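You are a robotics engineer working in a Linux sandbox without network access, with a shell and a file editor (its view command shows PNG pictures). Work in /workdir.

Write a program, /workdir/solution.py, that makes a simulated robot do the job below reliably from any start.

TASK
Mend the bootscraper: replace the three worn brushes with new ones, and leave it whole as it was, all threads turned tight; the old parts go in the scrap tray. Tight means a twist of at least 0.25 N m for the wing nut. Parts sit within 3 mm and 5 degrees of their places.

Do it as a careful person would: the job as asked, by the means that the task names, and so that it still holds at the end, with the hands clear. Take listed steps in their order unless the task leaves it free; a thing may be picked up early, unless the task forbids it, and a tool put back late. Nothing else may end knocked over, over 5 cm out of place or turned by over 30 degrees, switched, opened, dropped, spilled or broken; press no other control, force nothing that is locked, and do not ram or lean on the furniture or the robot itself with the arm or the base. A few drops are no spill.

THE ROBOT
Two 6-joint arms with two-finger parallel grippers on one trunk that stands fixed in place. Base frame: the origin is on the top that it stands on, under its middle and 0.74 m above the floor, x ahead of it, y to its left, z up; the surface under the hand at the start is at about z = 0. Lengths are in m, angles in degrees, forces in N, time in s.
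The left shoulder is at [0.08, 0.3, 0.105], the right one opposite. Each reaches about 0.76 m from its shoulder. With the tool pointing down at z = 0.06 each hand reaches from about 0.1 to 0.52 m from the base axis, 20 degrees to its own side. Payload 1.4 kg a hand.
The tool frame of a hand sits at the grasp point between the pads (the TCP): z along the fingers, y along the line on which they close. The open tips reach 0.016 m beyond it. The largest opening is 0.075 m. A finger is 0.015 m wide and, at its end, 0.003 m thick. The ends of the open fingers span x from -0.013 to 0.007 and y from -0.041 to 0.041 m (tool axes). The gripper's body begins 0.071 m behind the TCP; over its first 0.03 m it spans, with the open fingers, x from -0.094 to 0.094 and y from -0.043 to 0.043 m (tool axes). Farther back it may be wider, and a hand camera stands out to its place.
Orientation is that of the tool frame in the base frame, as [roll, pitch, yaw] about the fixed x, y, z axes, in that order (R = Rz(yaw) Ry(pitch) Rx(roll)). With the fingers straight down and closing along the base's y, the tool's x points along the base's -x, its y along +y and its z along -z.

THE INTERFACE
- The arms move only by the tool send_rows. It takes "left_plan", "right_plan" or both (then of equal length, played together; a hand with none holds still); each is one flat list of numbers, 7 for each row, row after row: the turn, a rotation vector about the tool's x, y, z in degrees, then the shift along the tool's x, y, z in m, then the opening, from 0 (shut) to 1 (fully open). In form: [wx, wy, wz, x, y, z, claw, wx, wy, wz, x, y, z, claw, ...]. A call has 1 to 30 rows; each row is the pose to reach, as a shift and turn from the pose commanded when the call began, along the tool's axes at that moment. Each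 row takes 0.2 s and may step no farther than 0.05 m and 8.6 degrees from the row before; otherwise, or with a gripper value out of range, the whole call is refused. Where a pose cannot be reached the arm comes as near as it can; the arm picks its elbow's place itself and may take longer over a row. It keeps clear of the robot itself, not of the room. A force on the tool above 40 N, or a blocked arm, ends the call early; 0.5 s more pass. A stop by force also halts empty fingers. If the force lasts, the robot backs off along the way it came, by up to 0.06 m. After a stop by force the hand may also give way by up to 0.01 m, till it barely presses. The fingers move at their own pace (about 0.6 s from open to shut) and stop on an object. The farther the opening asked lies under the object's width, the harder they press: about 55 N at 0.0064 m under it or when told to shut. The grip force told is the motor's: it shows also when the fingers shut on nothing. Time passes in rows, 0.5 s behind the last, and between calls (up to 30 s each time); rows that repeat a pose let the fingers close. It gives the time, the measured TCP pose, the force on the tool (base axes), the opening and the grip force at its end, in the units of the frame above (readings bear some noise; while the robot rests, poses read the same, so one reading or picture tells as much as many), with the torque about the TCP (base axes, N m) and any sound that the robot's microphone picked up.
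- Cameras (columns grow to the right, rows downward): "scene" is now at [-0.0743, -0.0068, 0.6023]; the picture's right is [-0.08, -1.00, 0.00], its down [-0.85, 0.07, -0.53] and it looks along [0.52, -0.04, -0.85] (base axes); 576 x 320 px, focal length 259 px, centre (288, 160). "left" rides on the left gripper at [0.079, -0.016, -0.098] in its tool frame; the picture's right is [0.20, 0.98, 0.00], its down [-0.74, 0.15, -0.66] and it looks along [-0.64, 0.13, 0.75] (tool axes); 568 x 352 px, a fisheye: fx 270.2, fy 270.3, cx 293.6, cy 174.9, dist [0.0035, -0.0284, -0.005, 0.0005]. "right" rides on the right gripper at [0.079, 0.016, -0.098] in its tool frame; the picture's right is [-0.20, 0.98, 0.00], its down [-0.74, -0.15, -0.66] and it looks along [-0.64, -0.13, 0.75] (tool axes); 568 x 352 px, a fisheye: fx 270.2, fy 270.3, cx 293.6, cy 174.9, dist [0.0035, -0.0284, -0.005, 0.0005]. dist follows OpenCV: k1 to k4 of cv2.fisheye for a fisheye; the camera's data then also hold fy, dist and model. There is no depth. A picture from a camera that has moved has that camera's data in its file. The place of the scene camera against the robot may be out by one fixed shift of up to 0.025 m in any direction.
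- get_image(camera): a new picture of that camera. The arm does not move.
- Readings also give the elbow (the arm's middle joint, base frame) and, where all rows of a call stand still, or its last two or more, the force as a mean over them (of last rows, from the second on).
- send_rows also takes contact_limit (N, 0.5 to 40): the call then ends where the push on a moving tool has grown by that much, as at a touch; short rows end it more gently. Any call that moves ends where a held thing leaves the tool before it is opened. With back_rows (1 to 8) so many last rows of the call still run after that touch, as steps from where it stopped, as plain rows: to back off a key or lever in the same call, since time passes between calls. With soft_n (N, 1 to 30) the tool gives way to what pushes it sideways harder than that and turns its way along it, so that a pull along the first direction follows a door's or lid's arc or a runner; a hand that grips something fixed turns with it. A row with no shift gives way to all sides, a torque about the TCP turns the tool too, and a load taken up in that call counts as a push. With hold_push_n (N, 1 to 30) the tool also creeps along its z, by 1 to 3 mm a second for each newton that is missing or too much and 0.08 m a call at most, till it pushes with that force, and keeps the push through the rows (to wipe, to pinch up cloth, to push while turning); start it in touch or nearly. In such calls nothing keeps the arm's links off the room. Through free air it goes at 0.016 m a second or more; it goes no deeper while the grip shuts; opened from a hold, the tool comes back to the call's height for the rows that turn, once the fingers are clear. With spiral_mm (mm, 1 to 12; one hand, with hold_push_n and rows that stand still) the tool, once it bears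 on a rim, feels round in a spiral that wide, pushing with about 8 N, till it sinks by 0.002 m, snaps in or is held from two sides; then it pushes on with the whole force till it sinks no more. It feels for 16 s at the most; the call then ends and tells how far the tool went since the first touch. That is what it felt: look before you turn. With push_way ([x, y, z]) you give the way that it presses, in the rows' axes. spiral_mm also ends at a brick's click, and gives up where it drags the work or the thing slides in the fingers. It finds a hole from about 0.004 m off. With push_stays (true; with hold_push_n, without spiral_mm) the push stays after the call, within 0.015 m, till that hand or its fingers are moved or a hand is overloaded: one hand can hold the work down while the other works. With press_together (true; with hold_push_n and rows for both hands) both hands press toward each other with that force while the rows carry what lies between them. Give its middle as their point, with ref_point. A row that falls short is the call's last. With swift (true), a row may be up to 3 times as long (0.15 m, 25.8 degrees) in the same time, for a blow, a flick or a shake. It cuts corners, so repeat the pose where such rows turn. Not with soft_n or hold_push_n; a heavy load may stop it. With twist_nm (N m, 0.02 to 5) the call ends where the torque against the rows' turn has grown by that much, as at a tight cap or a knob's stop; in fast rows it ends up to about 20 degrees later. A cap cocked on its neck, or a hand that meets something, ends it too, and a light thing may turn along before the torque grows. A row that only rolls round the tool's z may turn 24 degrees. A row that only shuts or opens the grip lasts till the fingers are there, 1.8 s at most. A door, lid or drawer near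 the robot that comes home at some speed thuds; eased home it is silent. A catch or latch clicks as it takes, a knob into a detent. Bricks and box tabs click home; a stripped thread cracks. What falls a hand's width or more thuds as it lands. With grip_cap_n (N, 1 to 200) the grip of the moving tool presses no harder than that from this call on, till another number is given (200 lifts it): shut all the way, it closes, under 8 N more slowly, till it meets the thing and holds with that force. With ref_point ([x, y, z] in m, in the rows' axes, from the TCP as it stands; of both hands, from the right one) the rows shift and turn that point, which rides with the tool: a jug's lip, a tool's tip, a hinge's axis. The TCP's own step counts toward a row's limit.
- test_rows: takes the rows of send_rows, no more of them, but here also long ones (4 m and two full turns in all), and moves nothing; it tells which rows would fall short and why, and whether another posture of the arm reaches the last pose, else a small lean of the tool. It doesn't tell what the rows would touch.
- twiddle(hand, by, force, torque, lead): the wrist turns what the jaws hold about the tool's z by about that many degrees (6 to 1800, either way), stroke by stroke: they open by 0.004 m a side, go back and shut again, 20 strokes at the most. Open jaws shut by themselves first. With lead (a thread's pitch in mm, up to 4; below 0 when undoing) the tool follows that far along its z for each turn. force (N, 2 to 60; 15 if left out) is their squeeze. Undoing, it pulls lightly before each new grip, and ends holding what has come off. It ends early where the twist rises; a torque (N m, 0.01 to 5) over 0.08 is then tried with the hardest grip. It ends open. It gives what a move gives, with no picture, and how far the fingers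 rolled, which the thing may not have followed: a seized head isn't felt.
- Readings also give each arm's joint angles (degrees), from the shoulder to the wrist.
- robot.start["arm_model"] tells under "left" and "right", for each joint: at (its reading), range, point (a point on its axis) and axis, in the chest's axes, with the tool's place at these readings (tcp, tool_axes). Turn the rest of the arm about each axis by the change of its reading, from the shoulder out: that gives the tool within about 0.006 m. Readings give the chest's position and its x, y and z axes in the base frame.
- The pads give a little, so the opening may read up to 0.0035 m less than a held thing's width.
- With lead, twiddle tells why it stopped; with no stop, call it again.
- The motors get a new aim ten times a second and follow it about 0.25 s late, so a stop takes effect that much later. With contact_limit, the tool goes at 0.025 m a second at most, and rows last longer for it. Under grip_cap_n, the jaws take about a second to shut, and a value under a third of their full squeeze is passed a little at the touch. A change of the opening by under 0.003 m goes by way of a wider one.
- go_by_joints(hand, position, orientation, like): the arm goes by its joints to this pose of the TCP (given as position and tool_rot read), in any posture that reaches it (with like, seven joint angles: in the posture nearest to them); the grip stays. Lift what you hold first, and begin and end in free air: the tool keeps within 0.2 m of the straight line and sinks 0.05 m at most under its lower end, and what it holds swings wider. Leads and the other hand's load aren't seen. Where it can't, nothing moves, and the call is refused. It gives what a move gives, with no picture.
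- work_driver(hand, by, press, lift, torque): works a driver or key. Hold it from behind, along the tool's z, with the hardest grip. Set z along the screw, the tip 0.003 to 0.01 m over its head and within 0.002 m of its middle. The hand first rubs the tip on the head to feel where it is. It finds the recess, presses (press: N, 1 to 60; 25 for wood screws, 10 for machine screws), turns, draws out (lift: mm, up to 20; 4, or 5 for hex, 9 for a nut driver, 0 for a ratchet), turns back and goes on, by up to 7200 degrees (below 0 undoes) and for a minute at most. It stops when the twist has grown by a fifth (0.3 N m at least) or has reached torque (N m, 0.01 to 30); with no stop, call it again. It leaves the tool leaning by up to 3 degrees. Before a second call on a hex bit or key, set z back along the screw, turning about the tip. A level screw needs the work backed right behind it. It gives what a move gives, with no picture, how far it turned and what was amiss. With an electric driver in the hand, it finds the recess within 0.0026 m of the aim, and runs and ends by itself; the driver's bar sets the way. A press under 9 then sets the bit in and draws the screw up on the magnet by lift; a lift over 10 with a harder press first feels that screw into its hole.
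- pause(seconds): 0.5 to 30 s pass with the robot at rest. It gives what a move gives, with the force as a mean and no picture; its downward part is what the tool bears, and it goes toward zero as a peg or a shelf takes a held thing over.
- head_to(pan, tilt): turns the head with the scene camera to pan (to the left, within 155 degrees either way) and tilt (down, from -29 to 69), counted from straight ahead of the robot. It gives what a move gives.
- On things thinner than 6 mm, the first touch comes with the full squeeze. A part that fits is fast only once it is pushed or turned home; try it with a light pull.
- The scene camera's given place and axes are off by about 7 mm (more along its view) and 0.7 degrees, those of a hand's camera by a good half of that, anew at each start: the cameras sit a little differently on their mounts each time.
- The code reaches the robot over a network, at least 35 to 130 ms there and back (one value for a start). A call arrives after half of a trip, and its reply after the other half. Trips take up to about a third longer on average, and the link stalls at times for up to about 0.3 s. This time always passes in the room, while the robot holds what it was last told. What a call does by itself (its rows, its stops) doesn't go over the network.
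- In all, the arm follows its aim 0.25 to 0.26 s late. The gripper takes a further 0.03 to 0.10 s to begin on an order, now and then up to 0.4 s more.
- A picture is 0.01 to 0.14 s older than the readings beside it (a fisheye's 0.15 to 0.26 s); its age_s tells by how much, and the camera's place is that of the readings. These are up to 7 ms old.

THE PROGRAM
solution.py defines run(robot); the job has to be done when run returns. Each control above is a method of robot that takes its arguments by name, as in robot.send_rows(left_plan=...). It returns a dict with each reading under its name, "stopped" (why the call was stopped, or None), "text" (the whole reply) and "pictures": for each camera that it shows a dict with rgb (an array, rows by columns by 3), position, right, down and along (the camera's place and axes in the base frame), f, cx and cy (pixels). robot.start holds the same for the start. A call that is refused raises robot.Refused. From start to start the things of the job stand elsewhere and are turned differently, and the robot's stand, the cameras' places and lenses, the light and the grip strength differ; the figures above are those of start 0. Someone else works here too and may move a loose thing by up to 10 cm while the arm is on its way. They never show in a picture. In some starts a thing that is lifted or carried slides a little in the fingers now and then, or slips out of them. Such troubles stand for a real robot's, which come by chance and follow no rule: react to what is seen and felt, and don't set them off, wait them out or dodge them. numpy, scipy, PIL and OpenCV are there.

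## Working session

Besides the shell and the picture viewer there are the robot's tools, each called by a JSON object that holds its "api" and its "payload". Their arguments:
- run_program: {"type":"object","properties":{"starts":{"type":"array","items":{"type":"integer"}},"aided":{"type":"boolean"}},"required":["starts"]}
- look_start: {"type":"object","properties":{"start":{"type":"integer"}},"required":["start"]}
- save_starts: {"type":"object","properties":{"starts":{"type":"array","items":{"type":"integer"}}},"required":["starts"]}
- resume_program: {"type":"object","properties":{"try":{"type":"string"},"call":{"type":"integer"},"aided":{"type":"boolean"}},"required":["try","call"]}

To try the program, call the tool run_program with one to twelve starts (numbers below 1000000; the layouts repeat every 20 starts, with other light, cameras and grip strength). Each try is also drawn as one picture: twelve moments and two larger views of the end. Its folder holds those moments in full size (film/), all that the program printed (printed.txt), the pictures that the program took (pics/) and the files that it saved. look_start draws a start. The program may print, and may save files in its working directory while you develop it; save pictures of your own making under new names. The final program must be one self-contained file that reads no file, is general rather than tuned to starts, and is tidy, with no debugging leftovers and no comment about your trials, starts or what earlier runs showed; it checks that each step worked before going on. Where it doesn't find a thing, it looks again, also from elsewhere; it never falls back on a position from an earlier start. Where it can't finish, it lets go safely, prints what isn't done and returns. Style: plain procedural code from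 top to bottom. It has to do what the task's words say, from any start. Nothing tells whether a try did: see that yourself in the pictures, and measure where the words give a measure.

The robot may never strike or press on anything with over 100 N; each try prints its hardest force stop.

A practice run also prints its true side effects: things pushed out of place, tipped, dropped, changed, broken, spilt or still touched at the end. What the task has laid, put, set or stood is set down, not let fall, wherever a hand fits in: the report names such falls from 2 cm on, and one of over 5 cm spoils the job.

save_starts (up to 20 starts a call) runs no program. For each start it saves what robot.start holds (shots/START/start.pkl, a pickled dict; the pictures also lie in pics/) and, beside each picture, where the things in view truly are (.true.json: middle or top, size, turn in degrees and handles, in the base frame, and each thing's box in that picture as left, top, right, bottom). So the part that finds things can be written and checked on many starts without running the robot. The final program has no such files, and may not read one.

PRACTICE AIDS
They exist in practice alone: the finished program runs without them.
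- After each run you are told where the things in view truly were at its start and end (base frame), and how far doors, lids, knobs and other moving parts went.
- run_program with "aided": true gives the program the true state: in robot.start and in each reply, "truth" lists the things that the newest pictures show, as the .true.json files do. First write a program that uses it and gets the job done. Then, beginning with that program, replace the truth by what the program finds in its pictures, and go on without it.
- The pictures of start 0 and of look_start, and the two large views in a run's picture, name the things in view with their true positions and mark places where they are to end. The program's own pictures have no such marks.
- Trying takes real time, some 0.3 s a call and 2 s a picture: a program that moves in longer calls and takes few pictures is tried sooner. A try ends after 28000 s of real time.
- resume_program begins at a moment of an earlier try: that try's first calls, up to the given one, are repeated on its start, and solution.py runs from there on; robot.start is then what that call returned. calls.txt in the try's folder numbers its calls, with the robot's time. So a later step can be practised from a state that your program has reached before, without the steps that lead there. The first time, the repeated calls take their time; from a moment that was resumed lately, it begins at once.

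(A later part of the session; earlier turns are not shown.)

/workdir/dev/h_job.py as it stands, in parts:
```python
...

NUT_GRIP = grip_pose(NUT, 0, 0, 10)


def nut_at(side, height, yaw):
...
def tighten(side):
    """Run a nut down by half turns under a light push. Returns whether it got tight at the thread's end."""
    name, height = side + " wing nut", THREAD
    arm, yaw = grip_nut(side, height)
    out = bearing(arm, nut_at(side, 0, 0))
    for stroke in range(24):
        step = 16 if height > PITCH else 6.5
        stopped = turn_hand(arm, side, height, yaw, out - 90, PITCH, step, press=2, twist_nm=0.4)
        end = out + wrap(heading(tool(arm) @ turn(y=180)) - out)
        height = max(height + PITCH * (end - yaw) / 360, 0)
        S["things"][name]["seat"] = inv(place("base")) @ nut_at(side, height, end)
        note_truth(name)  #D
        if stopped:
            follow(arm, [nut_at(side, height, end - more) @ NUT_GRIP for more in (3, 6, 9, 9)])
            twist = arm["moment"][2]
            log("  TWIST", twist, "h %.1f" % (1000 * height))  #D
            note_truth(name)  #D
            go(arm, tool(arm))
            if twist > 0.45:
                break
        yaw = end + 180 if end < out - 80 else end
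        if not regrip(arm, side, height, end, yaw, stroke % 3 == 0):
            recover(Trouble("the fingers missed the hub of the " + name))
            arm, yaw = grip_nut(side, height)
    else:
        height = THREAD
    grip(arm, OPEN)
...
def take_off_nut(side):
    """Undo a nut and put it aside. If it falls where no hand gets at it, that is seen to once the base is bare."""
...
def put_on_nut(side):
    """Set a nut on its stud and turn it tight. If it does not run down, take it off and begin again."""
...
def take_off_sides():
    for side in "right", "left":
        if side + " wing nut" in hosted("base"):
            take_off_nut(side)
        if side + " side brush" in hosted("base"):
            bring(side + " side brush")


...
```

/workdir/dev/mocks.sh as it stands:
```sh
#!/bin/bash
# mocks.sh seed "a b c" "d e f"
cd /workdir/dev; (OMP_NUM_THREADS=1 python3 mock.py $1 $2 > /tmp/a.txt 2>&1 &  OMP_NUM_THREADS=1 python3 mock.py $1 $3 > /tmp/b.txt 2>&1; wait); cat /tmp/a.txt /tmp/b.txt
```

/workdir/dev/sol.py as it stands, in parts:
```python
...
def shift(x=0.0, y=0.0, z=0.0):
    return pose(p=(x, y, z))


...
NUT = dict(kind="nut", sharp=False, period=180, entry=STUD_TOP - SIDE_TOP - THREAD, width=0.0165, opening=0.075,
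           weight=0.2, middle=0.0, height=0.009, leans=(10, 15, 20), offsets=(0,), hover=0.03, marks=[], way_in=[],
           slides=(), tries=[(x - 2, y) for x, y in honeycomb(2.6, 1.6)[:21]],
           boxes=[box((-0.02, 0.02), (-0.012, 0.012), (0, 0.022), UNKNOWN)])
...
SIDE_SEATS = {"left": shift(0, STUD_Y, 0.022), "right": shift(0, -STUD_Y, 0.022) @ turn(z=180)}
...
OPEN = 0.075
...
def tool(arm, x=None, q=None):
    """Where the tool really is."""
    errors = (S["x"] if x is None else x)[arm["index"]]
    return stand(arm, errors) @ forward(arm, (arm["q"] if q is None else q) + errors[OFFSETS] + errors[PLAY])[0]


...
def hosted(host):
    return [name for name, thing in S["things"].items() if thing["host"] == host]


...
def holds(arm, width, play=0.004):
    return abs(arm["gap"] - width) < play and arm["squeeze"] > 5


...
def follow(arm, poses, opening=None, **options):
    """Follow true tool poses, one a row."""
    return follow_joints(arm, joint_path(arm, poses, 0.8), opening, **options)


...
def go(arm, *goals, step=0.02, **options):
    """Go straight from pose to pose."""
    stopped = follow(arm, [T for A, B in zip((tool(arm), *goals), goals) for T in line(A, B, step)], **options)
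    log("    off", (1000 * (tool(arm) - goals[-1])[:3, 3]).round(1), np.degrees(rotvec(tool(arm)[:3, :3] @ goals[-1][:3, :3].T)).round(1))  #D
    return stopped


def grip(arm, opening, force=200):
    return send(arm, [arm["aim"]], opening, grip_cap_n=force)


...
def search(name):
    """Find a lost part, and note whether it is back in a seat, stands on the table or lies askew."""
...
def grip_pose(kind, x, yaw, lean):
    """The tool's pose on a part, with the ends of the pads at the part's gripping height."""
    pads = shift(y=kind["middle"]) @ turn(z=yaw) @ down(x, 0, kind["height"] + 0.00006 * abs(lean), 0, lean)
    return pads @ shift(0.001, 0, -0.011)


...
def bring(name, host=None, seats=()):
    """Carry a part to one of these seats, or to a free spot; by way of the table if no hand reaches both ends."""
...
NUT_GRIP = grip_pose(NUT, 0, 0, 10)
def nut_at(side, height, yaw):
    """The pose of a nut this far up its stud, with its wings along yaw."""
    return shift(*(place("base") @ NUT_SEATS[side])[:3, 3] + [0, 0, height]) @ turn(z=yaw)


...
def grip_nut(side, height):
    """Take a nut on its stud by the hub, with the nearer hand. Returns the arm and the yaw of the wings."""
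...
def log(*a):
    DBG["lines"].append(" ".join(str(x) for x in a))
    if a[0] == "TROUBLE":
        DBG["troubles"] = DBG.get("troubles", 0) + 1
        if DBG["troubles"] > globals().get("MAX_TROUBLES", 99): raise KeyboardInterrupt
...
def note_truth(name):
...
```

View /workdir/dev/leaflet_view.png

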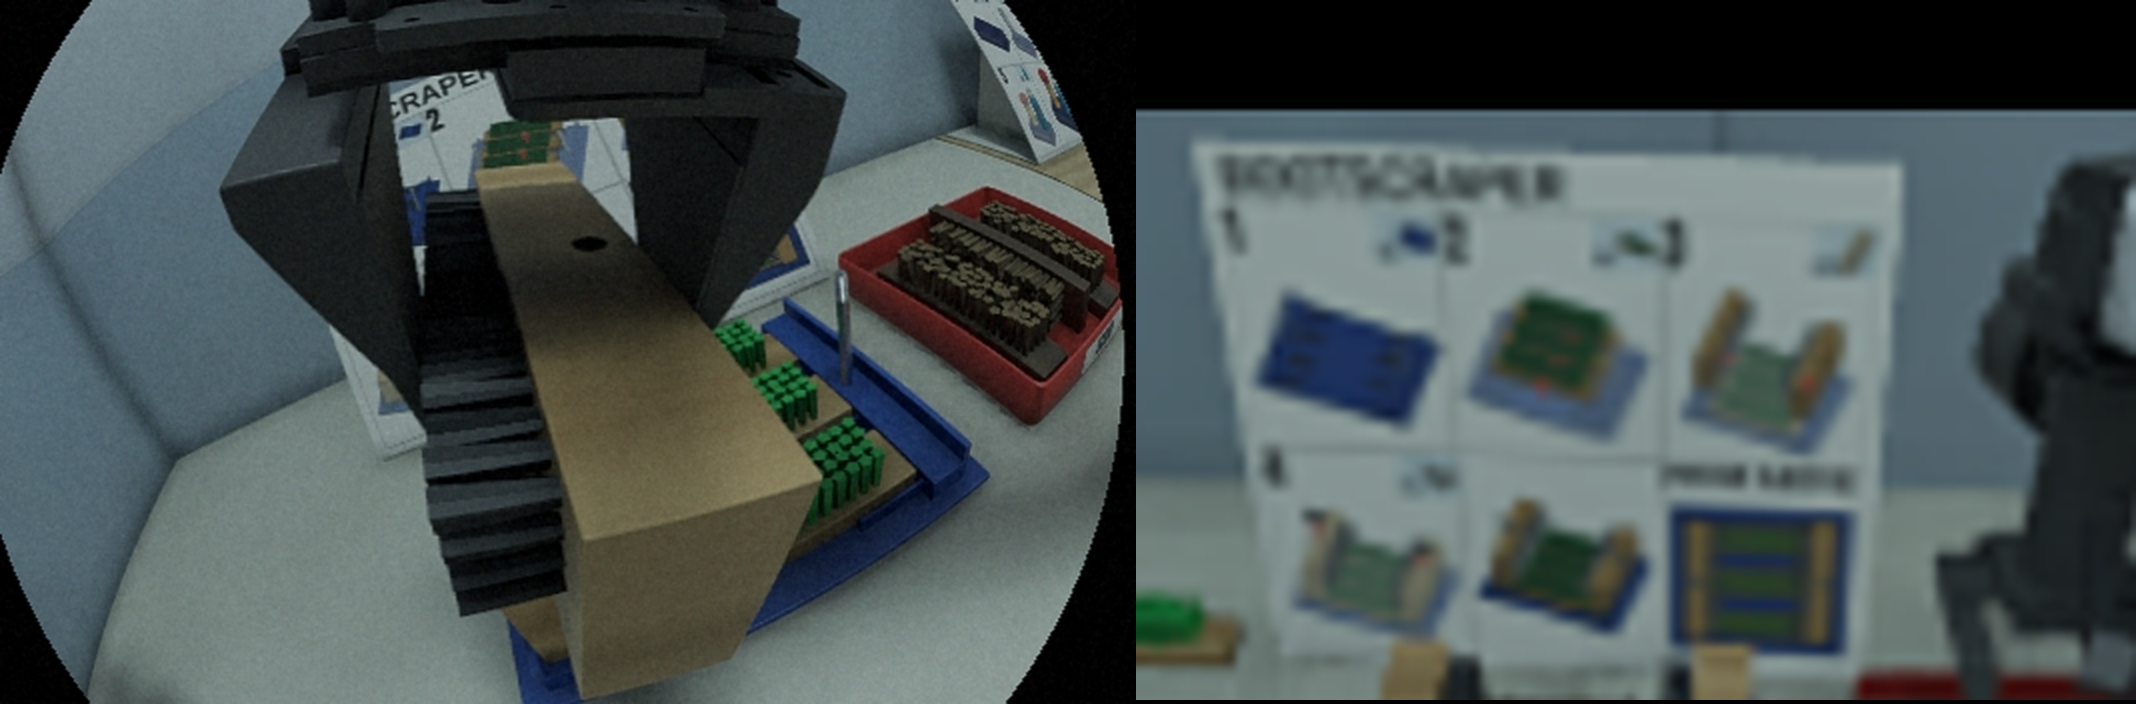

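```bash
cd /workdir/dev; cp fin.py old/v13/fin_run023.py; cat build.sh x5.py; echo ----; grep -n "^def take_off_sides" -A60 h_job.py; echo ----; grep -n "def log" -A12 z_debug.py; grep -n "def note_truth" -A22 z_debug.py
```

```text
#!/bin/bash
cd /workdir/dev; cat a_geom.py b_vision.py c_parts.py c_arm.py d_track.py e_move.py f_find.py f_search.py g_handle.py h_job.py "$@" z_debug.py > ../solution.py; cp ../solution.py sol.py; python3 -c "import sol"
MAX_TROUBLES=14
MAX_TIME=1900
----
178:def take_off_sides():
179-    for side in "right", "left":
180-        if side + " wing nut" in hosted("base"):
181-            take_off_nut(side)
182-        if side + " side brush" in hosted("base"):
183-            bring(side + " side brush")
184-
185-
186-def assemble():
187-    """Fetch what has fallen, and put the new brushes, the side brushes and the nuts on the bare base."""
188-    for name in [name for name, thing in S["things"].items() if thing["lost"]]:
189-        bring(name)
190-    for seat in SOLE_SEATS[::-1]:
191-        loose = [name for name in hosted(None) if name.startswith("new brush")]
192-        bring(min(loose, key=lambda name: norm(place(name)[:2, 3])), "base", [seat])
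193-    for side in "left", "right":
194-        bring(side + " side brush", "base", [SIDE_SEATS[side]])
195-        put_on_nut(side)
196-
197-
198-def assemble_again(why):
199-    """If a nut has fallen in among the brushes, take them all off to get at it, and begin again."""
200-    fallen = [name for name in hosted(None) if S["things"][name]["kind"] == "nut" and over_base(place(name))]
201-    if not fallen or any(arm["load"] for arm in S["arms"].values()):
202-        raise why
203-    recover(why)
204-    for name in fallen:
205-        lose_track(name)
206-    take_off_sides()
207-    for name in hosted("base"):
208-        bring(name)
209-    assemble()
210-
211-
212-def run(robot):
213-    begin(robot)
214-    try:
215-        survey()
216-        take_off_sides()
217-        for k, seat in enumerate(TRAY_SEATS):
218-            bring("worn brush %d" % (k + 1), "tray", [seat])
219-        try:
220-            assemble()
221-        except Missing as why:
222-            assemble_again(why)
223-        print("Done: the new brushes are in, both wing nuts are tight, and the worn brushes are in the tray.")
224-        log("DONE")  #D
225-    except (Trouble, Missing, robot.Refused) as why:
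226-        print("Stopped, because %s. Not done: %s." % (why, "; ".join(left_to_do())))
227-        log("NOT DONE", why)  #D
228-    for arm in sorted(S["arms"].values(), key=lambda arm: not arm["load"]):
229-        withdraw(arm)
----
5:def log(*a):
6-    DBG["lines"].append(" ".join(str(x) for x in a))
7-    if a[0] == "TROUBLE":
8-        DBG["troubles"] = DBG.get("troubles", 0) + 1
9-        if DBG["troubles"] > globals().get("MAX_TROUBLES", 99): raise KeyboardInterrupt
10-def note_fit(pic, T, points, good):
11-    DBG["fits"].append((pic.get("n"), pixels(pic, apply(T, points)).astype(np.float32), good))
12-def state():
13-    return pickle.dumps({k: v for k, v in S.items() if k != "robot"})
14-def note_photo(pic):
15-    pic["n"] = len(DBG["pics"])
16-    raw = {k: v for k, v in pic.items() if k not in ("img", "maps", "hidden", "rgb", "arm")}
17-    DBG["pics"].append(dict(pic=raw, png=cv2.imencode(".png", pic["rgb"])[1], hidden=np.packbits(pic["hidden"]), arm=pic["arm"] and pic["arm"]["name"], S=zlib.compress(state()), truth=DBG.get("truth")))
26:def note_truth(name):
27-    if not DBG.get("truth"): return
28-    key = {"new": "green", "wor": "worn"}.get(name[:3], "wing" if "nut" in name else "black")
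29-    T = place(name); c = apply(T, {"green": (0, 0, .019), "worn": (0, 0, .019), "wing": (0, 0, .011), "black": (0, -.016, .032)}[key])
30-    ts = [t for t in DBG["truth"] if t["name"].startswith(key)]; b = [t for t in DBG["truth"] if t["name"].startswith("boots")]
31-    if not ts: return log("      TRUE none")
32-    t = min(ts, key=lambda t: norm(c - t["centre"]))
33-    log("      TRUE", name, (1000 * np.array(t["centre"])).round(), t["yaw"], t["tilt"], "est-true", (1000 * (c - t["centre"])).round(1), "%.1f" % wrap(heading(T) - t["yaw"], 180),
34-        *(["base", b[0]["centre"][:2], b[0]["yaw"], "est-true", (1000 * (place("base")[:2, 3] - b[0]["centre"][:2])).round(1)] if b else []))
35-class Counted:
36-    def __init__(self, robot): self._r = robot; self.start = robot.start; self.Refused = robot.Refused
37-    def __getattr__(self, key):
38-        def call(**kw):
39-            reply = getattr(self._r, key)(**kw); DBG["calls"] += 1
40-            DBG["truth"] = reply.get("truth") or DBG.get("truth"); DBG["reply"] = {k: v for k, v in reply.items() if k != "pictures"}
41-            if reply["time_s"] > globals().get("MAX_TIME", 9999) if "time_s" in reply else 0: raise KeyboardInterrupt
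42-            return reply
43-        return call
44-def dump():
45-    open("log.txt", "w").write("\n".join(DBG["lines"]) + "\n")
46-    DBG["S"] = state()
47-    pickle.dump(DBG, open("log.pkl", "wb"))
48-def stepped(f):
```

```bash
cd /workdir; for s in 120 141 153; do echo "== $s"; f=$(ls runs/02[12]_start$s/log.txt); grep -n -B4 -A3 "TWIST" $f | sed -E 's/lag \[[^]]*\]//; s/z \[[^]]*\]//' | cut -c1-170 | head -34; done
```

```text
== 120
1087-t847 c532 r [383.4  -6.4 106.3] yaw 132.9   F [ 0.8 -0.9 -0.2] Mz 0.02 gap 15.8 55.4 {'grip_cap_n': 200}  
1088-t854 c533 r [378.4  -5.5 106.2] yaw 7.0   F [2.  0.9 1.1] Mz -0.12 gap 14.8 54.9 {'swift': False, 'twist_nm': 0.4} stopped in row 22 (right hand): the torque grew by
1089-      TRUE left wing nut [385.  -6.  97.] -152.0 0 est-true [-3.3  0.2  0.3] -21.0 base [0.385, -0.108] -90.0 est-true [-2.5  0.7]
1090-t855 c534 r [378.8  -5.9 105.4] yaw 2.6   F [-1.4 -1.  -1. ] Mz 0.56 gap 14.8 54.8   
1091:  TWIST 0.56 h 0.3
1092-      TRUE left wing nut [385.  -6.  97.] -153.0 0 est-true [-3.3  0.2  0.3] -20.0 base [0.385, -0.108] -90.0 est-true [-2.5  0.7]
1093-t856 c535 r [378.8  -5.9 105.4] yaw 2.6   F [-4.1 -1.5 -0.5] Mz -0.01 gap 14.8 54.9   
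1094-    off [ 0.1 -0.  -0. ] [-0.  -0.   0.1]
--
1322-t1055 c661 r [ 382.  -211.   106.2] yaw 106.7   F [-1.7 -0.7 -0.5] Mz -0.02 gap 15.8 55.0 {'grip_cap_n': 200}  
1323-t1061 c662 r [ 377.5 -208.6  105.8] yaw -14.1   F [ 0.5  1.  -0.9] Mz -0.08 gap 14.8 55.5 {'swift': False, 'twist_nm': 0.4} stopped in row 20 (right hand): the torqu
1324-      TRUE right wing nut [ 385. -210.   97.] -172.0 0 est-true [-4.3  0.3  0.3] -22.1 base [0.385, -0.108] -90.0 est-true [-4.  -0.2]
1325-t1062 c663 r [ 378.1 -208.9  105.8] yaw -19.3   F [-3.1 -0.1 -2.1] Mz 0.48 gap 14.8 55.2   
1326:  TWIST 0.48 h 0.3
1327-      TRUE right wing nut [ 385. -210.   97.] -174.0 0 est-true [-4.3  0.3  0.3] -20.1 base [0.385, -0.108] -90.0 est-true [-4.  -0.2]
1328-t1063 c664 r [ 378.2 -209.   105.8] yaw -19.1   F [-4.9 -0.1 -1.7] Mz 0.05 gap 14.8 55.2   
1329-    off [ 0.1 -0.1  0. ] [-0.1  0.2  0.2]
== 141
1072-t801 c519 r [382.8  -5.6 107.5] yaw 133.2   F [-3.  -3.9  1.1] Mz -0.05 gap 15.7 54.2 {'grip_cap_n': 200}  
1073-t807 c520 r [377.9  -4.9 107.3] yaw 13.4   F [2.1 2.3 1.6] Mz -0.06 gap 14.8 54.6 {'swift': False, 'twist_nm': 0.4} stopped in row 20 (right hand): the torque grew b
1074-      TRUE left wing nut [385.  -6.  97.] -144.0 0 est-true [-4.2  1.9  0.3] -22.6 base [0.385, -0.108] -90.0 est-true [-3.2  2.4]
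1075-t808 c521 r [378.1  -5.  107.2] yaw 8.3   F [-1.1 -2.5  0.9] Mz 0.51 gap 14.8 54.1   
1076:  TWIST 0.51 h 0.3
1077-      TRUE left wing nut [385.  -6.  97.] -147.0 0 est-true [-4.2  1.9  0.3] -19.6 base [0.385, -0.108] -90.0 est-true [-3.2  2.4]
1078-t809 c522 r [378.1  -5.  107.3] yaw 8.3   F [-2.3 -0.9 -0.8] Mz 0.04 gap 14.8 54.3   
1079-    off [-0. -0.  0.] [-0.1  0.1 -0. ]
--
1337-t1008 c659 r [ 382.6 -210.1  106.9] yaw 106.5   F [-1.1 -1.   0.6] Mz -0.02 gap 15.7 54.1 {'grip_cap_n': 200}  
1338-t1014 c660 r [ 378.1 -206.7  106.4] yaw -14.7   F [-0.3  2.1 -0.3] Mz -0.22 gap 14.8 53.4 {'swift': False, 'twist_nm': 0.4} stopped in row 21 (right hand): the torqu
1339-      TRUE right wing nut [ 385. -210.   97.] -173.0 0 est-true [-3.9  1.8  0.3] -21.7 base [0.385, -0.108] -90.0 est-true [-4.   1.3]
1340-t1016 c661 r [ 378.8 -207.   106.2] yaw -19.2   F [-0.6 -0.2 -0.3] Mz 0.5 gap 14.8 53.7   
1341:  TWIST 0.5 h 0.3
1342-      TRUE right wing nut [ 385. -210.   97.] -175.0 0 est-true [-3.9  1.8  0.3] -19.7 base [0.385, -0.108] -90.0 est-true [-4.   1.3]
1343-t1017 c662 r [ 378.9 -207.1  106.1] yaw -19.0   F [-2.9 -0.9  0.6] Mz -0.02 gap 14.8 53.8   
1344-    off [ 0.  -0.1 -0.1] [-0.   0.1  0.1]
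== 153
1088-t816 c543 r [381.4  -8.8 103.6] yaw 132.9   F [ 0.8 -0.7 -0.3] Mz -0.02 gap 15.2 58.3 {'grip_cap_n': 200}  
1089-t822 c544 r [379.   -6.9 103.2] yaw 7.5   F [-0.7 -0.7  0.5] Mz -0.03 gap 14.9 57.9 {'swift': False, 'twist_nm': 0.4} stopped in row 22 (right hand): the torque grew
1090-      TRUE left wing nut [385.  -6.  97.] -152.0 0 est-true [-4.7 -0.8  0.3] -20.5 base [0.385, -0.108] -90.0 est-true [-5.  -0.3]
1091-t824 c545 r [379.5  -7.1 103.3] yaw 2.4   F [-2.7 -2.9 -0.2] Mz 0.6 gap 14.9 57.8   
1092:  TWIST 0.6 h 0.3
1093-      TRUE left wing nut [385.  -6.  97.] -155.0 0 est-true [-4.7 -0.8  0.3] -17.5 base [0.385, -0.108] -90.0 est-true [-5.  -0.3]
1094-t824 c546 r [379.5  -7.2 103.3] yaw 2.5   F [-2.5 -1.8 -0.3] Mz 0.13 gap 14.9 58.6   
1095-    off [ 0.1 -0.2  0. ] [-0.  -0.1  0.1]
--
1336-t1014 c677 r [ 381.8 -212.8  106.5] yaw 106.3   F [-1.9 -1.3 -0.9] Mz -0.02 gap 15.8 58.2 {'grip_cap_n': 200}  
1337-t1019 c678 r [ 379.4 -210.2  106.4] yaw 7.5   F [-0.8 -0.2  0. ] Mz -0.15 gap 15.8 57.8 {'swift': False, 'twist_nm': 0.4} stopped in row 17 (right hand): the torque 
1338-      TRUE right wing nut [ 385. -210.   97.] -173.0 0 est-true [-4.2 -1.4  0.4] 0.5 base [0.385, -0.108] -90.0 est-true [-3.8 -1.9]
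1339-t1020 c679 r [ 379.6 -210.9  106.1] yaw 2.7   F [-2.8  0.7  0.2] Mz 0.44 gap 15.8 58.2   
1340:  TWIST 0.44 h 0.4
1341-      TRUE right wing nut [ 385. -210.   97.] -176.0 0 est-true [-4.2 -1.4  0.4] 3.5 base [0.385, -0.108] -90.0 est-true [-3.8 -1.9]
1342-t1021 c680 r [ 379.7 -211.   106.1] yaw 2.7   F [-4.4 -0.4  0.1] Mz -0.04 gap 15.8 58.0   
1343-    off [ 0.1 -0.  -0. ] [-0.   0.1  0.1]
--
1351-t1026 c686 r [ 377.6 -212.   105.6] yaw 8.0   F [ 0.8  0.9 -0.1] Mz 0.03 gap 15.8 58.3 {'grip_cap_n': 200}  
1352-t1027 c687 r [ 377.6 -211.   105.3] yaw 5.8   F [-0.7  0.3  0.9] Mz -0.09 gap 15.8 58.0 {'swift': False, 'twist_nm': 0.4} stopped in row 3 (right hand): the torque g
1353-      TRUE right wing nut [ 385. -210.   97.] -179.0 0 est-true [-4.4 -1.2  0.4] 4.8 base [0.385, -0.108] -90.0 est-true [-4.1 -1.7]
1354-t1028 c688 r [ 377.3 -211.   105.7] yaw 1.0   F [-0.4 -0.2 -4. ] Mz 0.51 gap 15.8 58.2   
1355:  TWIST 0.51 h 0.4
1356-      TRUE right wing nut [ 385. -210.   97.] -180.0 0 est-true [-4.4 -1.2  0.4] 5.8 base [0.385, -0.108] -90.0 est-true [-4.1 -1.7]
1357-t1029 c689 r [ 377.2 -211.1  105.7] yaw 1.1   F [-1.6  1.9 -4.4] Mz 0.01 gap 15.8 57.7   
1358-    off [-0.  -0.1 -0. ] [-0.   0.   0.1]
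```

```bash
cd /workdir/dev; sed -n 48,90p z_debug.py | cut -c1-220; python3 - <<'E'
s=open('h_job.py').read()
a='''def take_off_sides():
    for side in "right", "left":
        if side + " wing nut" in hosted("base"):
            take_off_nut(side)
        if side + " side brush" in hosted("base"):
            bring(side + " side brush")
'''
assert a in s
a2='''    """Fetch what has fallen, and put the new brushes, the side brushes and the nuts on the bare base."""'''
b2='''    """Fetch what has fallen, and fit the bare base in the leaflet's order: new brushes, side brushes, nuts."""'''
a3='''        bring(side + " side brush", "base", [SIDE_SEATS[side]])
        put_on_nut(side)
'''
b3='''        bring(side + " side brush", "base", [SIDE_SEATS[side]])
    for side in "right", "left":
        put_on_nut(side)
'''
assert a2 in s and a3 in s
open('h_job.py','w').write(s.replace(a2,b2).replace(a3,b3))
E
./build.sh x5.py; time timeout 560 ./mocks.sh 3 "0 2 4 3 5 15 1" "7 8 9 12 17 18 19" | grep -v "^Done" | cut -c1-260
```

```text
def stepped(f):
    def g(*a, **k):
        if DBG["depth"]: return f(*a, **k)
        DBG["step"] += 1
        if RESUME and DBG["step"] < RESUME[0]: return
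        if DBG["step"] > globals().get("LAST_STEP", 99): raise KeyboardInterrupt
        DBG["checks"].append((DBG["step"], DBG["calls"], zlib.compress(state()), f.__name__))
        log("STEP", DBG["step"], "call", DBG["calls"], f.__name__, a[:2], "cpu %.0f" % time.process_time()); DBG["depth"] = 1
        try: return f(*a, **k)
        finally: DBG["depth"] = 0
    return g
RESUME = globals().get("RESUME")
for _n in STEPS if "STEPS" in globals() else ("survey", "take_off_nut", "bring", "put_on_nut"): globals()[_n] = stepped(globals()[_n])
_begin = begin
def begin(robot):
    global RESUME
    if "STATES" in globals(): RESUME = pick_state(robot)
    if RESUME:
        S.update(pickle.loads(zlib.decompress(base64.b64decode(RESUME[2]))), robot=robot); DBG["calls"] = RESUME[1]; freshen()
    else: _begin(robot)
_run = run
def run(robot):
    DBG["truth"] = robot.start.get("truth")
    try:
        _run(Counted(robot))
    except KeyboardInterrupt: pass
    except Exception:
        log(traceback.format_exc()); raise
    finally:
        dump()
start 0 t 609 cpu 74 leaf 36 elbow 4 q2 41 lack [-0.0, -0.0, -0.0] close [] | rs:r15 ls:r15 wb:r10 wb:r10 wb:r10 nb:l10 nb:r10 nb:l10 nb:r10 nb:l20 ls:r15 rs:r15 rw:r10 lw:r15 rw(30,-60) rs(18,-54) lw(22,-20) ls(6,-56) nb(18,0) nb(18,0) []
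start 2 t 590 cpu 49 leaf 23 elbow 42 q2 41 lack [-0.0, -0.0, -0.0] close [4, 6] | rs:r15 ls:l15 wb:r10 wb:r10 wb:r10 nb:l10 nb:r10 nb:l10 nb:l10 ls:l15 rs:r15 rw:r10 lw:l10 rw(20,-18) rs(24,-48) lw(22,44) ls(30,44) nb(18,0) []
start 4 t 590 cpu 56 leaf 18 elbow 40 q2 40 lack [-0.0, -0.0, -0.0] close [] | rs:l15 ls:l15 wb:r10 wb:r20 wb:l10 wb:r10 nb:l10 nb:l10 nb:l10/-5 ls:l15 rs:l15 rw:r15 lw:l10 rw(20,-18) rs(12,56) lw(20,18) ls(36,54) wb(18,0) []
start 3 t 604 cpu 60 leaf 36 elbow 18 q2 34 lack [-1.0, -1.0, -0.0] close [3, 4, 5] | rs:l15 ls:l15 wb:l10 wb:r10 wb:l20 wb:l10 nb:l10 nb:l10 nb:l10/10 ls:l15 rs:l15 rw:l10 lw:l10 rw(20,18) rs(24,50) lw(4,58) ls(12,68) wb(18,0) []
start 5 t 582 cpu 51 leaf 32 elbow 1 q2 41 lack [-0.0, -0.0, -0.0] close [] | rs:r15 ls:l15 wb:r10 wb:r10 wb:r10 nb:l10 nb:r10 nb:l10 nb:l10 ls:l15 rs:r15 rw:r10 lw:l10 rw(16,-46) rs(12,-56) lw(36,34) ls(28,46) nb(18,0)! []
start 15 t 590 cpu 57 leaf 25 elbow 29 q2 41 lack [-0.0, -0.0, -0.0] close [6] | rs:r15 ls:l15 wb:r10 wb:r10 wb:r10 nb:l10 nb:r10 nb:r10 nb:l30 ls:l15 rs:r15 rw:r10 lw:r10 rw(6,-56) rs(14,-56) lw(18,-16) ls(32,34) nb(18,0)! []
start 1 t 594 cpu 63 leaf 36 elbow 43 q2 40 lack [-3.0, -0.0, -0.0] close [] | rs:r15 ls:r15 wb:r10 wb:r10 wb:r10 nb:r0 nb:l10 nb:r10 nb:l20 ls:r15 rs:r15 rw:r10 lw:r15 rw(20,-18) rs(18,-54) lw(32,-60) ls(6,-56) nb(18,0) []
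start 7 t 569 cpu 48 leaf 36 elbow 1 q2 41 lack [-0.0, -0.0, -0.0] close [5] | rs:r15 ls:l15 wb:r10 wb:r10 wb:r10 nb:r20 nb:l10 nb:l10 ls:l15 rs:r15 rw:r10 lw:l10 rw(16,-46) rs(12,-56) lw(28,34) ls(28,46) []
start 8 t 597 cpu 50 leaf 27 elbow 18 q2 34 lack [-0.0, -0.0, -0.0] close [] | rs:l15 ls:l15 wb:l10 wb:r10 wb:l20 wb:l10 nb:l10 nb:l10 nb:l10 ls:l15 rs:l15 rw:l10 lw:l10 rw(22,40) rs(4,58) lw(20,18) ls(22,68) wb(18,0) []
start 9 t 585 cpu 51 leaf 35 elbow 42 q2 44 lack [-0.0, -0.0, -0.0] close [4] | rs:r15 ls:l15 wb:r10 wb:r10 wb:r10 nb:l10 nb:r10 nb:l10 nb:l10 ls:l15 rs:r15 rw:r10 lw:l10 rw(20,-18) rs(24,-48) lw(24,48) ls(30,42) nb(18,0) []
start 12 t 595 cpu 58 leaf 43 elbow 27 q2 41 lack [-0.0, -0.0, -0.0] close [] | rs:l15 ls:l15 wb:r10 wb:r20 wb:l10 wb:r10 nb:l10 nb:l10 nb:l10 ls:l15 rs:l15 rw:r15 lw:l10 rw(20,-18) rs(12,56) lw(30,30) ls(34,58) wb(18,0) []
start 17 t 589 cpu 57 leaf 36 elbow 4 q2 41 lack [-0.0, -0.0, -0.0] close [] | rs:r15 ls:l15 wb:r10 wb:r10 wb:r10 nb:l10 nb:r10 nb:l10 nb:l20 ls:l15 rs:r15 rw:r10 lw:l10 rw(16,-46) rs(12,-56) lw(28,38) ls(32,20) nb(18,0)! []
start 18 t 566 cpu 49 leaf 18 elbow 4 q2 50 lack [-0.0, -0.0, -0.0] close [5] | rs:r15 ls:l15 wb:r10 wb:r10 wb:r10 nb:l20 nb:l10 nb:l10 ls:l15 rs:r15 rw:r10 lw:l10 rw(16,-46) rs(12,-56) lw(42,20) ls(26,40) []
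start 19 t 617 cpu 66 leaf 23 elbow 18 q2 45 lack [-0.0, -0.0, -0.0] close [5] | rs:r15 ls:l15 wb:r10 wb:r10 wb:r10 nb:l10 nb:r10 nb:l10 nb:r10 nb:l30 ls:l15 rs:r15 rw:r10 lw:r10 rw(6,-56) rs(14,-56) lw(16,-12) ls(26,40) nb(20,8) nb(20,8) []
real	6m50.075s
user	12m59.064s
sys	0m2.896s
```

```bash
cd /workdir/dev; grep -c "^Done" /tmp/a.txt /tmp/b.txt; grep -n '"!"\|'"'!'" mock.py | cut -c1-260; cat > x9.py <<'E'
MAX_TROUBLES=14
MAX_TIME=2100
_job = run
def run(robot):
    """The job, then undo each nut by small steps to read the twist that it holds."""
    _job(robot)
    for side in "right", "left":
        name = side + " wing nut"
        arm, yaw = grip_nut(side, 0.0)
        note_truth(name)
        readings = []
        for more in range(2, 41, 2):
            follow(arm, [nut_at(side, 0, yaw + more) @ NUT_GRIP] * 2)
            readings.append(round(float(arm["moment"][2]), 2))
            if more % 4 == 0:
                note_truth(name)
        print("UNDO", side, "twist readings", readings)
        grip(arm, OPEN)
        go(arm, shift(z=0.03) @ tool(arm))
E
./build.sh x9.py
```

```text
/tmp/a.txt:7
/tmp/b.txt:7
72:    print('start',st,'t %.0f cpu %.0f'%(m.t,time.time()-t0),'leaf %.0f elbow %.0f q2 %.0f'%(1000*m.leaf,1000*m.elbow,m.q2),'lack',sorted(sp)[:3],'close',sorted(int(l.split()[1]) for l in L if l.startswith('CLOSE'))[:3],'|',' '.join(l.split()[1][0]+l.split()
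```

{"api": "run_program", "payload": {"starts": [133,135,152,158], "aided": true}}

```text
start 133: the program ran to its end; ended at 1164 s after 733 calls; force stops 0; side effects: none; picture: runs/024_start133/film.png
truly, at the start (base frame, m): green sole brush middle [0.146, 0.113, 0.019], turned -61.0 degrees; green sole brush middle [0.42, 0.172, 0.019], turned 80.0 degrees; green sole brush middle [0.644, 0.198, 0.019], turned -62.0 degrees; black side brush middle [0.385, -0.022, 0.054], turned 90.0 degrees; black side brush middle [0.385, -0.193, 0.054], turned -90.0 degrees; wing nut middle [0.385, -0.006, 0.097], turned -90.0 degrees; wing nut middle [0.385, -0.209, 0.097], turned -90.0 degrees; worn brush middle [0.323, -0.108, 0.027], turned -90.0 degrees; worn brush middle [0.385, -0.108, 0.027], turned -90.0 degrees; worn brush middle [0.447, -0.108, 0.027], turned -90.0 degrees; scrap top [0.395, -0.408, 0.004], turned -90.0 degrees; scrap tray middle [0.395, -0.408, 0.018], turned -90.0 degrees; bootscraper base middle [0.385, -0.108, 0.05], turned -90.0 degrees; leaflet middle [0.64, -0.129, 0.133], turned -91.0 degrees
truly, at the end (base frame, m): green sole brush middle [0.447, -0.107, 0.027], turned -90.0 degrees; green sole brush middle [0.385, -0.107, 0.027], turned 90.0 degrees; green sole brush middle [0.323, -0.108, 0.027], turned -90.0 degrees; black side brush middle [0.384, -0.021, 0.054], turned 90.0 degrees; black side brush middle [0.384, -0.193, 0.054], turned -90.0 degrees; wing nut middle [0.385, -0.006, 0.097], turned -113.0 degrees; worn brush middle [0.394, -0.466, 0.023], turned -180.0 degrees; worn brush middle [0.393, -0.404, 0.023], turned -180.0 degrees; worn brush middle [0.398, -0.343, 0.023], turned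 -180.0 degrees; bootscraper base middle [0.385, -0.108, 0.05], turned -90.0 degrees; leaflet middle [0.64, -0.129, 0.133], turned -91.0 degrees; scrap tray middle [0.395, -0.407, 0.018], turned -90.0 degrees
Done: the new brushes are in, both wing nuts are tight, and the worn brushes are in the tray.
UNDO right twist readings [-0.22, -0.44, -0.37, -0.38, -0.37, -0.35, -0.26, -0.26, -0.24, -0.23, -0.19, -0.17, -0.15, -0.18, -0.13, -0.15, -0.11, -0.07, -0.11, -0.13]
UNDO left twist readings [-0.21, -0.39, -0.44, -0.39, -0.38, -0.32, -0.35, -0.28, -0.34, -0.25, -0.23, -0.23, -0.19, -0.16, -0.15, -0.14, -0.1, -0.1, -0.12, -0.11]

start 135: the program ran to its end; ended at 1083 s after 714 calls; force stops 0; side effects: none; picture: runs/024_start135/film.png
truly, at the start (base frame, m): green sole brush middle [0.188, 0.234, 0.019], turned -75.0 degrees; green sole brush middle [0.358, 0.104, 0.019], turned 7.0 degrees; green sole brush middle [0.572, 0.198, 0.019], turned -43.0 degrees; black side brush middle [0.335, -0.022, 0.054], turned 90.0 degrees; black side brush middle [0.335, -0.193, 0.054], turned -90.0 degrees; wing nut middle [0.335, -0.006, 0.097], turned -90.0 degrees; wing nut middle [0.335, -0.209, 0.097], turned -90.0 degrees; worn brush middle [0.273, -0.108, 0.027], turned -90.0 degrees; worn brush middle [0.335, -0.108, 0.027], turned -90.0 degrees; worn brush middle [0.397, -0.108, 0.027], turned -90.0 degrees; scrap top [0.345, -0.408, 0.004], turned -90.0 degrees; scrap tray middle [0.345, -0.408, 0.018], turned -90.0 degrees; leaflet middle [0.576, -0.228, 0.133], turned -92.0 degrees; bootscraper base middle [0.335, -0.108, 0.05], turned -90.0 degrees
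truly, at the end (base frame, m): green sole brush middle [0.397, -0.107, 0.027], turned -90.0 degrees; green sole brush middle [0.335, -0.108, 0.027], turned 90.0 degrees; green sole brush middle [0.273, -0.107, 0.027], turned -90.0 degrees; black side brush middle [0.335, -0.022, 0.054], turned 90.0 degrees; black side brush middle [0.334, -0.193, 0.054], turned -89.0 degrees; wing nut middle [0.335, -0.006, 0.097], turned -109.0 degrees; wing nut middle [0.335, -0.21, 0.097], turned -138.0 degrees; worn brush middle [0.346, -0.468, 0.023], turned -180.0 degrees; worn brush middle [0.345, -0.406, 0.023], turned -180.0 degrees; worn brush middle [0.347, -0.344, 0.023], turned -180.0 degrees; bootscraper base middle [0.335, -0.108, 0.05], turned -90.0 degrees; leaflet middle [0.576, -0.228, 0.133], turned -92.0 degrees; scrap tray middle [0.345, -0.408, 0.018], turned -90.0 degrees
Done: the new brushes are in, both wing nuts are tight, and the worn brushes are in the tray.
UNDO right twist readings [-0.31, -0.44, -0.41, -0.34, -0.35, -0.38, -0.29, -0.31, -0.22, -0.21, -0.2, -0.16, -0.16, -0.15, -0.14, -0.12, -0.15, -0.07, -0.1, -0.07]
UNDO left twist readings [-0.28, -0.4, -0.41, -0.37, -0.33, -0.33, -0.28, -0.25, -0.22, -0.22, -0.21, -0.19, -0.12, -0.15, -0.14, -0.12, -0.14, -0.09, -0.08, -0.08]

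start 152: the program ran to its end; ended at 1153 s after 727 calls; force stops 0; side effects: none; picture: runs/024_start152/film.png
truly, at the start (base frame, m): green sole brush middle [0.276, 0.435, 0.019], turned 142.0 degrees; green sole brush middle [0.405, 0.388, 0.019], turned -91.0 degrees; green sole brush middle [0.529, 0.359, 0.019], turned 59.0 degrees; black side brush middle [0.385, 0.178, 0.054], turned 90.0 degrees; black side brush middle [0.385, 0.007, 0.054], turned -90.0 degrees; wing nut middle [0.385, 0.194, 0.097], turned -90.0 degrees; wing nut middle [0.385, -0.009, 0.097], turned -90.0 degrees; worn brush middle [0.323, 0.092, 0.027], turned -90.0 degrees; worn brush middle [0.385, 0.092, 0.027], turned -90.0 degrees; worn brush middle [0.447, 0.092, 0.027], turned -90.0 degrees; scrap top [0.395, -0.208, 0.004], turned -90.0 degrees; scrap tray middle [0.395, -0.208, 0.018], turned -90.0 degrees; bootscraper base middle [0.385, 0.092, 0.05], turned -90.0 degrees; leaflet middle [0.641, 0.016, 0.133], turned -88.0 degrees; drinks bottle middle [0.38, -0.698, 0.077], turned -90.0 degrees
truly, at the end (base frame, m): green sole brush middle [0.447, 0.093, 0.027], turned 90.0 degrees; green sole brush middle [0.385, 0.093, 0.027], turned 90.0 degrees; green sole brush middle [0.323, 0.092, 0.027], turned -90.0 degrees; black side brush middle [0.385, 0.178, 0.054], turned 90.0 degrees; black side brush middle [0.385, 0.007, 0.054], turned -90.0 degrees; wing nut middle [0.385, 0.194, 0.097], turned -13.0 degrees; wing nut middle [0.385, -0.01, 0.097], turned -112.0 degrees; worn brush middle [0.397, -0.269, 0.023], turned -179.0 degrees; worn brush middle [0.398, -0.209, 0.023], turned -180.0 degrees; worn brush middle [0.395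, -0.146, 0.023], turned -180.0 degrees; scrap top [0.395, -0.207, 0.004], turned -90.0 degrees; bootscraper base middle [0.385, 0.092, 0.05], turned -90.0 degrees; scrap tray middle [0.395, -0.207, 0.018], turned -90.0 degrees; leaflet middle [0.641, 0.016, 0.133], turned -88.0 degrees; table tennis ball middle [0.115, -0.688, 0.028], turned 90.0 degrees; drinks bottle middle [0.38, -0.698, 0.077], turned -90.0 degrees
Done: the new brushes are in, both wing nuts are tight, and the worn brushes are in the tray.
UNDO right twist readings [-0.35, -0.42, -0.41, -0.41, -0.34, -0.29, -0.27, -0.24, -0.22, -0.22, -0.13, -0.17, -0.14, -0.14, -0.16, -0.09, -0.12, -0.12, -0.09, -0.1]
UNDO left twist readings [-0.18, -0.3, -0.29, -0.26, -0.18, -0.21, -0.14, -0.2, -0.18, -0.32, -0.42, -0.38, -0.39, -0.32, -0.27, -0.29, -0.25, -0.21, -0.21, -0.18]

start 158: the program ran to its end; ended at 1136 s after 734 calls; force stops 0; side effects: none; picture: runs/024_start158/film.png
truly, at the start (base frame, m): green sole brush middle [0.179, 0.181, 0.019], turned 34.0 degrees; green sole brush middle [0.327, 0.219, 0.019], turned -103.0 degrees; green sole brush middle [0.463, 0.331, 0.019], turned -66.0 degrees; black side brush middle [0.335, 0.028, 0.054], turned 90.0 degrees; black side brush middle [0.335, -0.143, 0.054], turned -90.0 degrees; wing nut middle [0.335, 0.044, 0.097], turned -90.0 degrees; wing nut middle [0.335, -0.159, 0.097], turned -90.0 degrees; worn brush middle [0.273, -0.058, 0.027], turned -90.0 degrees; worn brush middle [0.335, -0.058, 0.027], turned -90.0 degrees; worn brush middle [0.397, -0.058, 0.027], turned -90.0 degrees; scrap top [0.345, -0.358, 0.004], turned -90.0 degrees; scrap tray middle [0.345, -0.358, 0.018], turned -90.0 degrees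; bootscraper base middle [0.335, -0.058, 0.05], turned -90.0 degrees; leaflet middle [0.577, -0.025, 0.133], turned -87.0 degrees
truly, at the end (base frame, m): green sole brush middle [0.397, -0.057, 0.027], turned -90.0 degrees; green sole brush middle [0.335, -0.058, 0.027], turned 90.0 degrees; green sole brush middle [0.273, -0.057, 0.027], turned -90.0 degrees; black side brush middle [0.335, 0.029, 0.054], turned 90.0 degrees; black side brush middle [0.334, -0.144, 0.054], turned -90.0 degrees; wing nut middle [0.335, 0.044, 0.097], turned -31.0 degrees; wing nut middle [0.335, -0.16, 0.097], turned -131.0 degrees; worn brush middle [0.345, -0.416, 0.023], turned 179.0 degrees; worn brush middle [0.345, -0.356, 0.023], turned 180.0 degrees; worn brush middle [0.346, -0.294, 0.023], turned -180.0 degrees; scrap top [0.345, -0.358, 0.004], turned -90.0 degrees; bootscraper base middle [0.335, -0.058, 0.05], turned -90.0 degrees; scrap tray middle [0.345, -0.358, 0.018], turned -90.0 degrees; leaflet middle [0.578, -0.026, 0.133], turned -87.0 degrees; drinks bottle middle [0.33, -0.848, 0.077], turned -90.0 degrees; table tennis ball middle [0.065, -0.838, 0.028], turned 90.0 degrees
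Trying again: the new brush 1 has been moved
Trying again: the new brush 1 was not at its place
Trying again: the left wing nut was not at its place
Done: the new brushes are in, both wing nuts are tight, and the worn brushes are in the tray.
UNDO right twist readings [-0.26, -0.36, -0.44, -0.43, -0.42, -0.32, -0.33, -0.29, -0.31, -0.24, -0.19, -0.21, -0.19, -0.17, -0.11, -0.12, -0.13, -0.14, -0.11, -0.07]
UNDO left twist readings [-0.17, -0.2, -0.2, -0.2, -0.19, -0.29, -0.37, -0.36, -0.36, -0.34, -0.28, -0.28, -0.26, -0.21, -0.22, -0.17, -0.16, -0.15, -0.14, -0.11]
```

```bash
cd /workdir; for s in 133 135 152 158; do echo "== $s"; python3 - <<E
import re
L=open('runs/024_start$s/log.txt').read().splitlines()
k=[i for i,l in enumerate(L) if l.startswith('DONE')][0]
out=[]
for i,l in enumerate(L[:k]):
    if 'TWIST' in l:
        t=[re.search(r'nut \[.*?\] (\S+)',x) for x in (L[i-2],L[i+1])]
        out.append((L[i+1].split()[1], l.split()[1], [m and m.group(1) for m in t]))
print('tighten',out)
mz=None; row=[]
for l in L[k:]:
    m=re.search(r'yaw (\S+) .*Mz (\S+) gap (\S+)',l)
    if m: mz=m.groups()
    m=re.search(r'TRUE (\w+) wing nut \[.*?\] (\S+)',l)
    if m: row.append('%s:%s/%s/%s'%(m.group(1)[0],m.group(2),mz[1],mz[2]))
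print(' '.join(row))
E
done
```

```text
== 133
tighten [('right', '0.5', ['-176.0', '-177.0']), ('left', '0.59', ['-149.0', '-152.0'])]
r:-177.0/-0.09/15.0 r:-176.0/-0.44/15.0 r:-173.0/-0.38/15.0 r:-168.0/-0.35/15.0 r:-164.0/-0.26/15.0 r:-160.0/-0.23/15.0 r:-155.0/-0.17/15.0 r:-151.0/-0.18/15.0 r:-147.0/-0.15/15.0 r:-142.0/-0.07/15.0 r:-138.0/-0.13/15.0 l:-152.0/-0.03/15.0 l:-152.0/-0.39/15.0 l:-148.0/-0.39/15.0 l:-144.0/-0.32/15.0 l:-139.0/-0.28/15.0 l:-135.0/-0.25/15.0 l:-131.0/-0.23/15.0 l:-126.0/-0.16/15.0 l:-122.0/-0.14/15.0 l:-118.0/-0.1/15.0 l:-113.0/-0.11/15.0
== 135
tighten [('right', '0.39', ['-171.0', '-172.0']), ('right', '0.31', ['-171.0', '-172.0']), ('right', '0.55', ['-175.0', '-178.0']), ('left', '0.52', ['-147.0', '-148.0'])]
r:-178.0/0.01/15.1 r:-177.0/-0.44/15.1 r:-173.0/-0.34/15.1 r:-168.0/-0.38/15.1 r:-164.0/-0.31/15.1 r:-160.0/-0.21/15.1 r:-155.0/-0.16/15.1 r:-151.0/-0.15/15.1 r:-147.0/-0.12/15.1 r:-142.0/-0.07/15.1 r:-138.0/-0.07/15.1 l:-148.0/0.04/14.9 l:-148.0/-0.4/14.9 l:-144.0/-0.37/15.0 l:-139.0/-0.33/15.0 l:-135.0/-0.25/15.0 l:-131.0/-0.22/15.0 l:-126.0/-0.19/15.0 l:-122.0/-0.15/15.0 l:-118.0/-0.12/15.0 l:-113.0/-0.09/14.9 l:-109.0/-0.08/14.9
== 152
tighten [('right', '0.53', ['-149.0', '-153.0']), ('left', '0.41', ['-29.0', '-31.0']), ('left', '0.52', ['-35.0', '-35.0'])]
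r:-153.0/0.0/15.2 r:-151.0/-0.42/15.2 r:-147.0/-0.41/15.2 r:-143.0/-0.29/15.2 r:-139.0/-0.24/15.2 r:-134.0/-0.22/15.2 r:-130.0/-0.17/15.2 r:-125.0/-0.14/15.2 r:-121.0/-0.09/15.2 r:-117.0/-0.12/15.2 r:-112.0/-0.1/15.2 l:-35.0/-0.01/15.6 l:-35.0/-0.3/15.6 l:-34.0/-0.26/15.2 l:-34.0/-0.21/15.2 l:-34.0/-0.2/14.8 l:-34.0/-0.32/14.8 l:-30.0/-0.38/14.8 l:-26.0/-0.32/14.8 l:-22.0/-0.29/14.8 l:-17.0/-0.21/14.8 l:-13.0/-0.18/14.8
== 158
tighten [('right', '0.36', ['-161.0', '-162.0']), ('right', '0.33', ['-161.0', '-162.0']), ('right', '0.57', ['-167.0', '-169.0']), ('left', '0.52', ['-55.0', '-59.0'])]
r:-169.0/0.01/15.0 r:-169.0/-0.36/15.0 r:-165.0/-0.43/15.0 r:-161.0/-0.32/15.0 r:-157.0/-0.29/15.0 r:-153.0/-0.24/15.0 r:-148.0/-0.21/15.0 r:-144.0/-0.17/15.0 r:-139.0/-0.12/15.0 r:-135.0/-0.14/15.0 r:-131.0/-0.07/15.0 l:-59.0/0.08/15.4 l:-59.0/-0.2/15.3 l:-58.0/-0.2/15.0 l:-58.0/-0.29/14.9 l:-57.0/-0.36/14.7 l:-53.0/-0.34/14.7 l:-49.0/-0.28/14.7 l:-44.0/-0.21/14.7 l:-40.0/-0.17/14.7 l:-36.0/-0.15/14.7 l:-31.0/-0.11/14.7
```

```bash
cd /workdir/dev; python3 - <<'E'
s=open('h_job.py').read()
for a,b in [('NUT_GRIP = grip_pose(NUT, 0, 0, 10)\n','NUT_GRIP = grip_pose(NUT, 0, 0, 10)\nSTOP_TWIST, TIGHT_TWIST = 0.45, 0.5    # N m as read; the joints\' friction is part of it, hence well over 0.25\n'),
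            ('twist_nm=0.4)','twist_nm=STOP_TWIST)'),('if twist > 0.45:','if twist > TIGHT_TWIST:')]:
    assert s.count(a)==1,a
    s=s.replace(a,b)
open('h_job.py','w').write(s)
E
./build.sh x9.py; grep -n "_TWIST" h_job.py; grep -h "TWIST" ../runs/02[12]_start*/log.txt | awk '{print $2}' | sort -n | uniq -c | awk '{printf "%s:%s ",$2,$1}'; echo
```

```text
6:STOP_TWIST, TIGHT_TWIST = 0.45, 0.5    # N m as read; the joints' friction is part of it, hence well over 0.25
88:        stopped = turn_hand(arm, side, height, yaw, out - 90, PITCH, step, press=2, twist_nm=STOP_TWIST)
99:            if twist > TIGHT_TWIST:
0.27:1 0.31:3 0.32:2 0.33:2 0.34:2 0.36:1 0.37:4 0.39:2 0.4:1 0.41:1 0.42:1 0.44:3 0.45:4 0.46:2 0.47:2 0.48:5 0.5:2 0.51:5 0.52:5 0.53:2 0.54:5 0.55:2 0.56:3 0.57:2 0.58:2 0.59:1 0.6:2 0.63:3 0.65:1 0.67:2 0.69:1 0.72:1 
```

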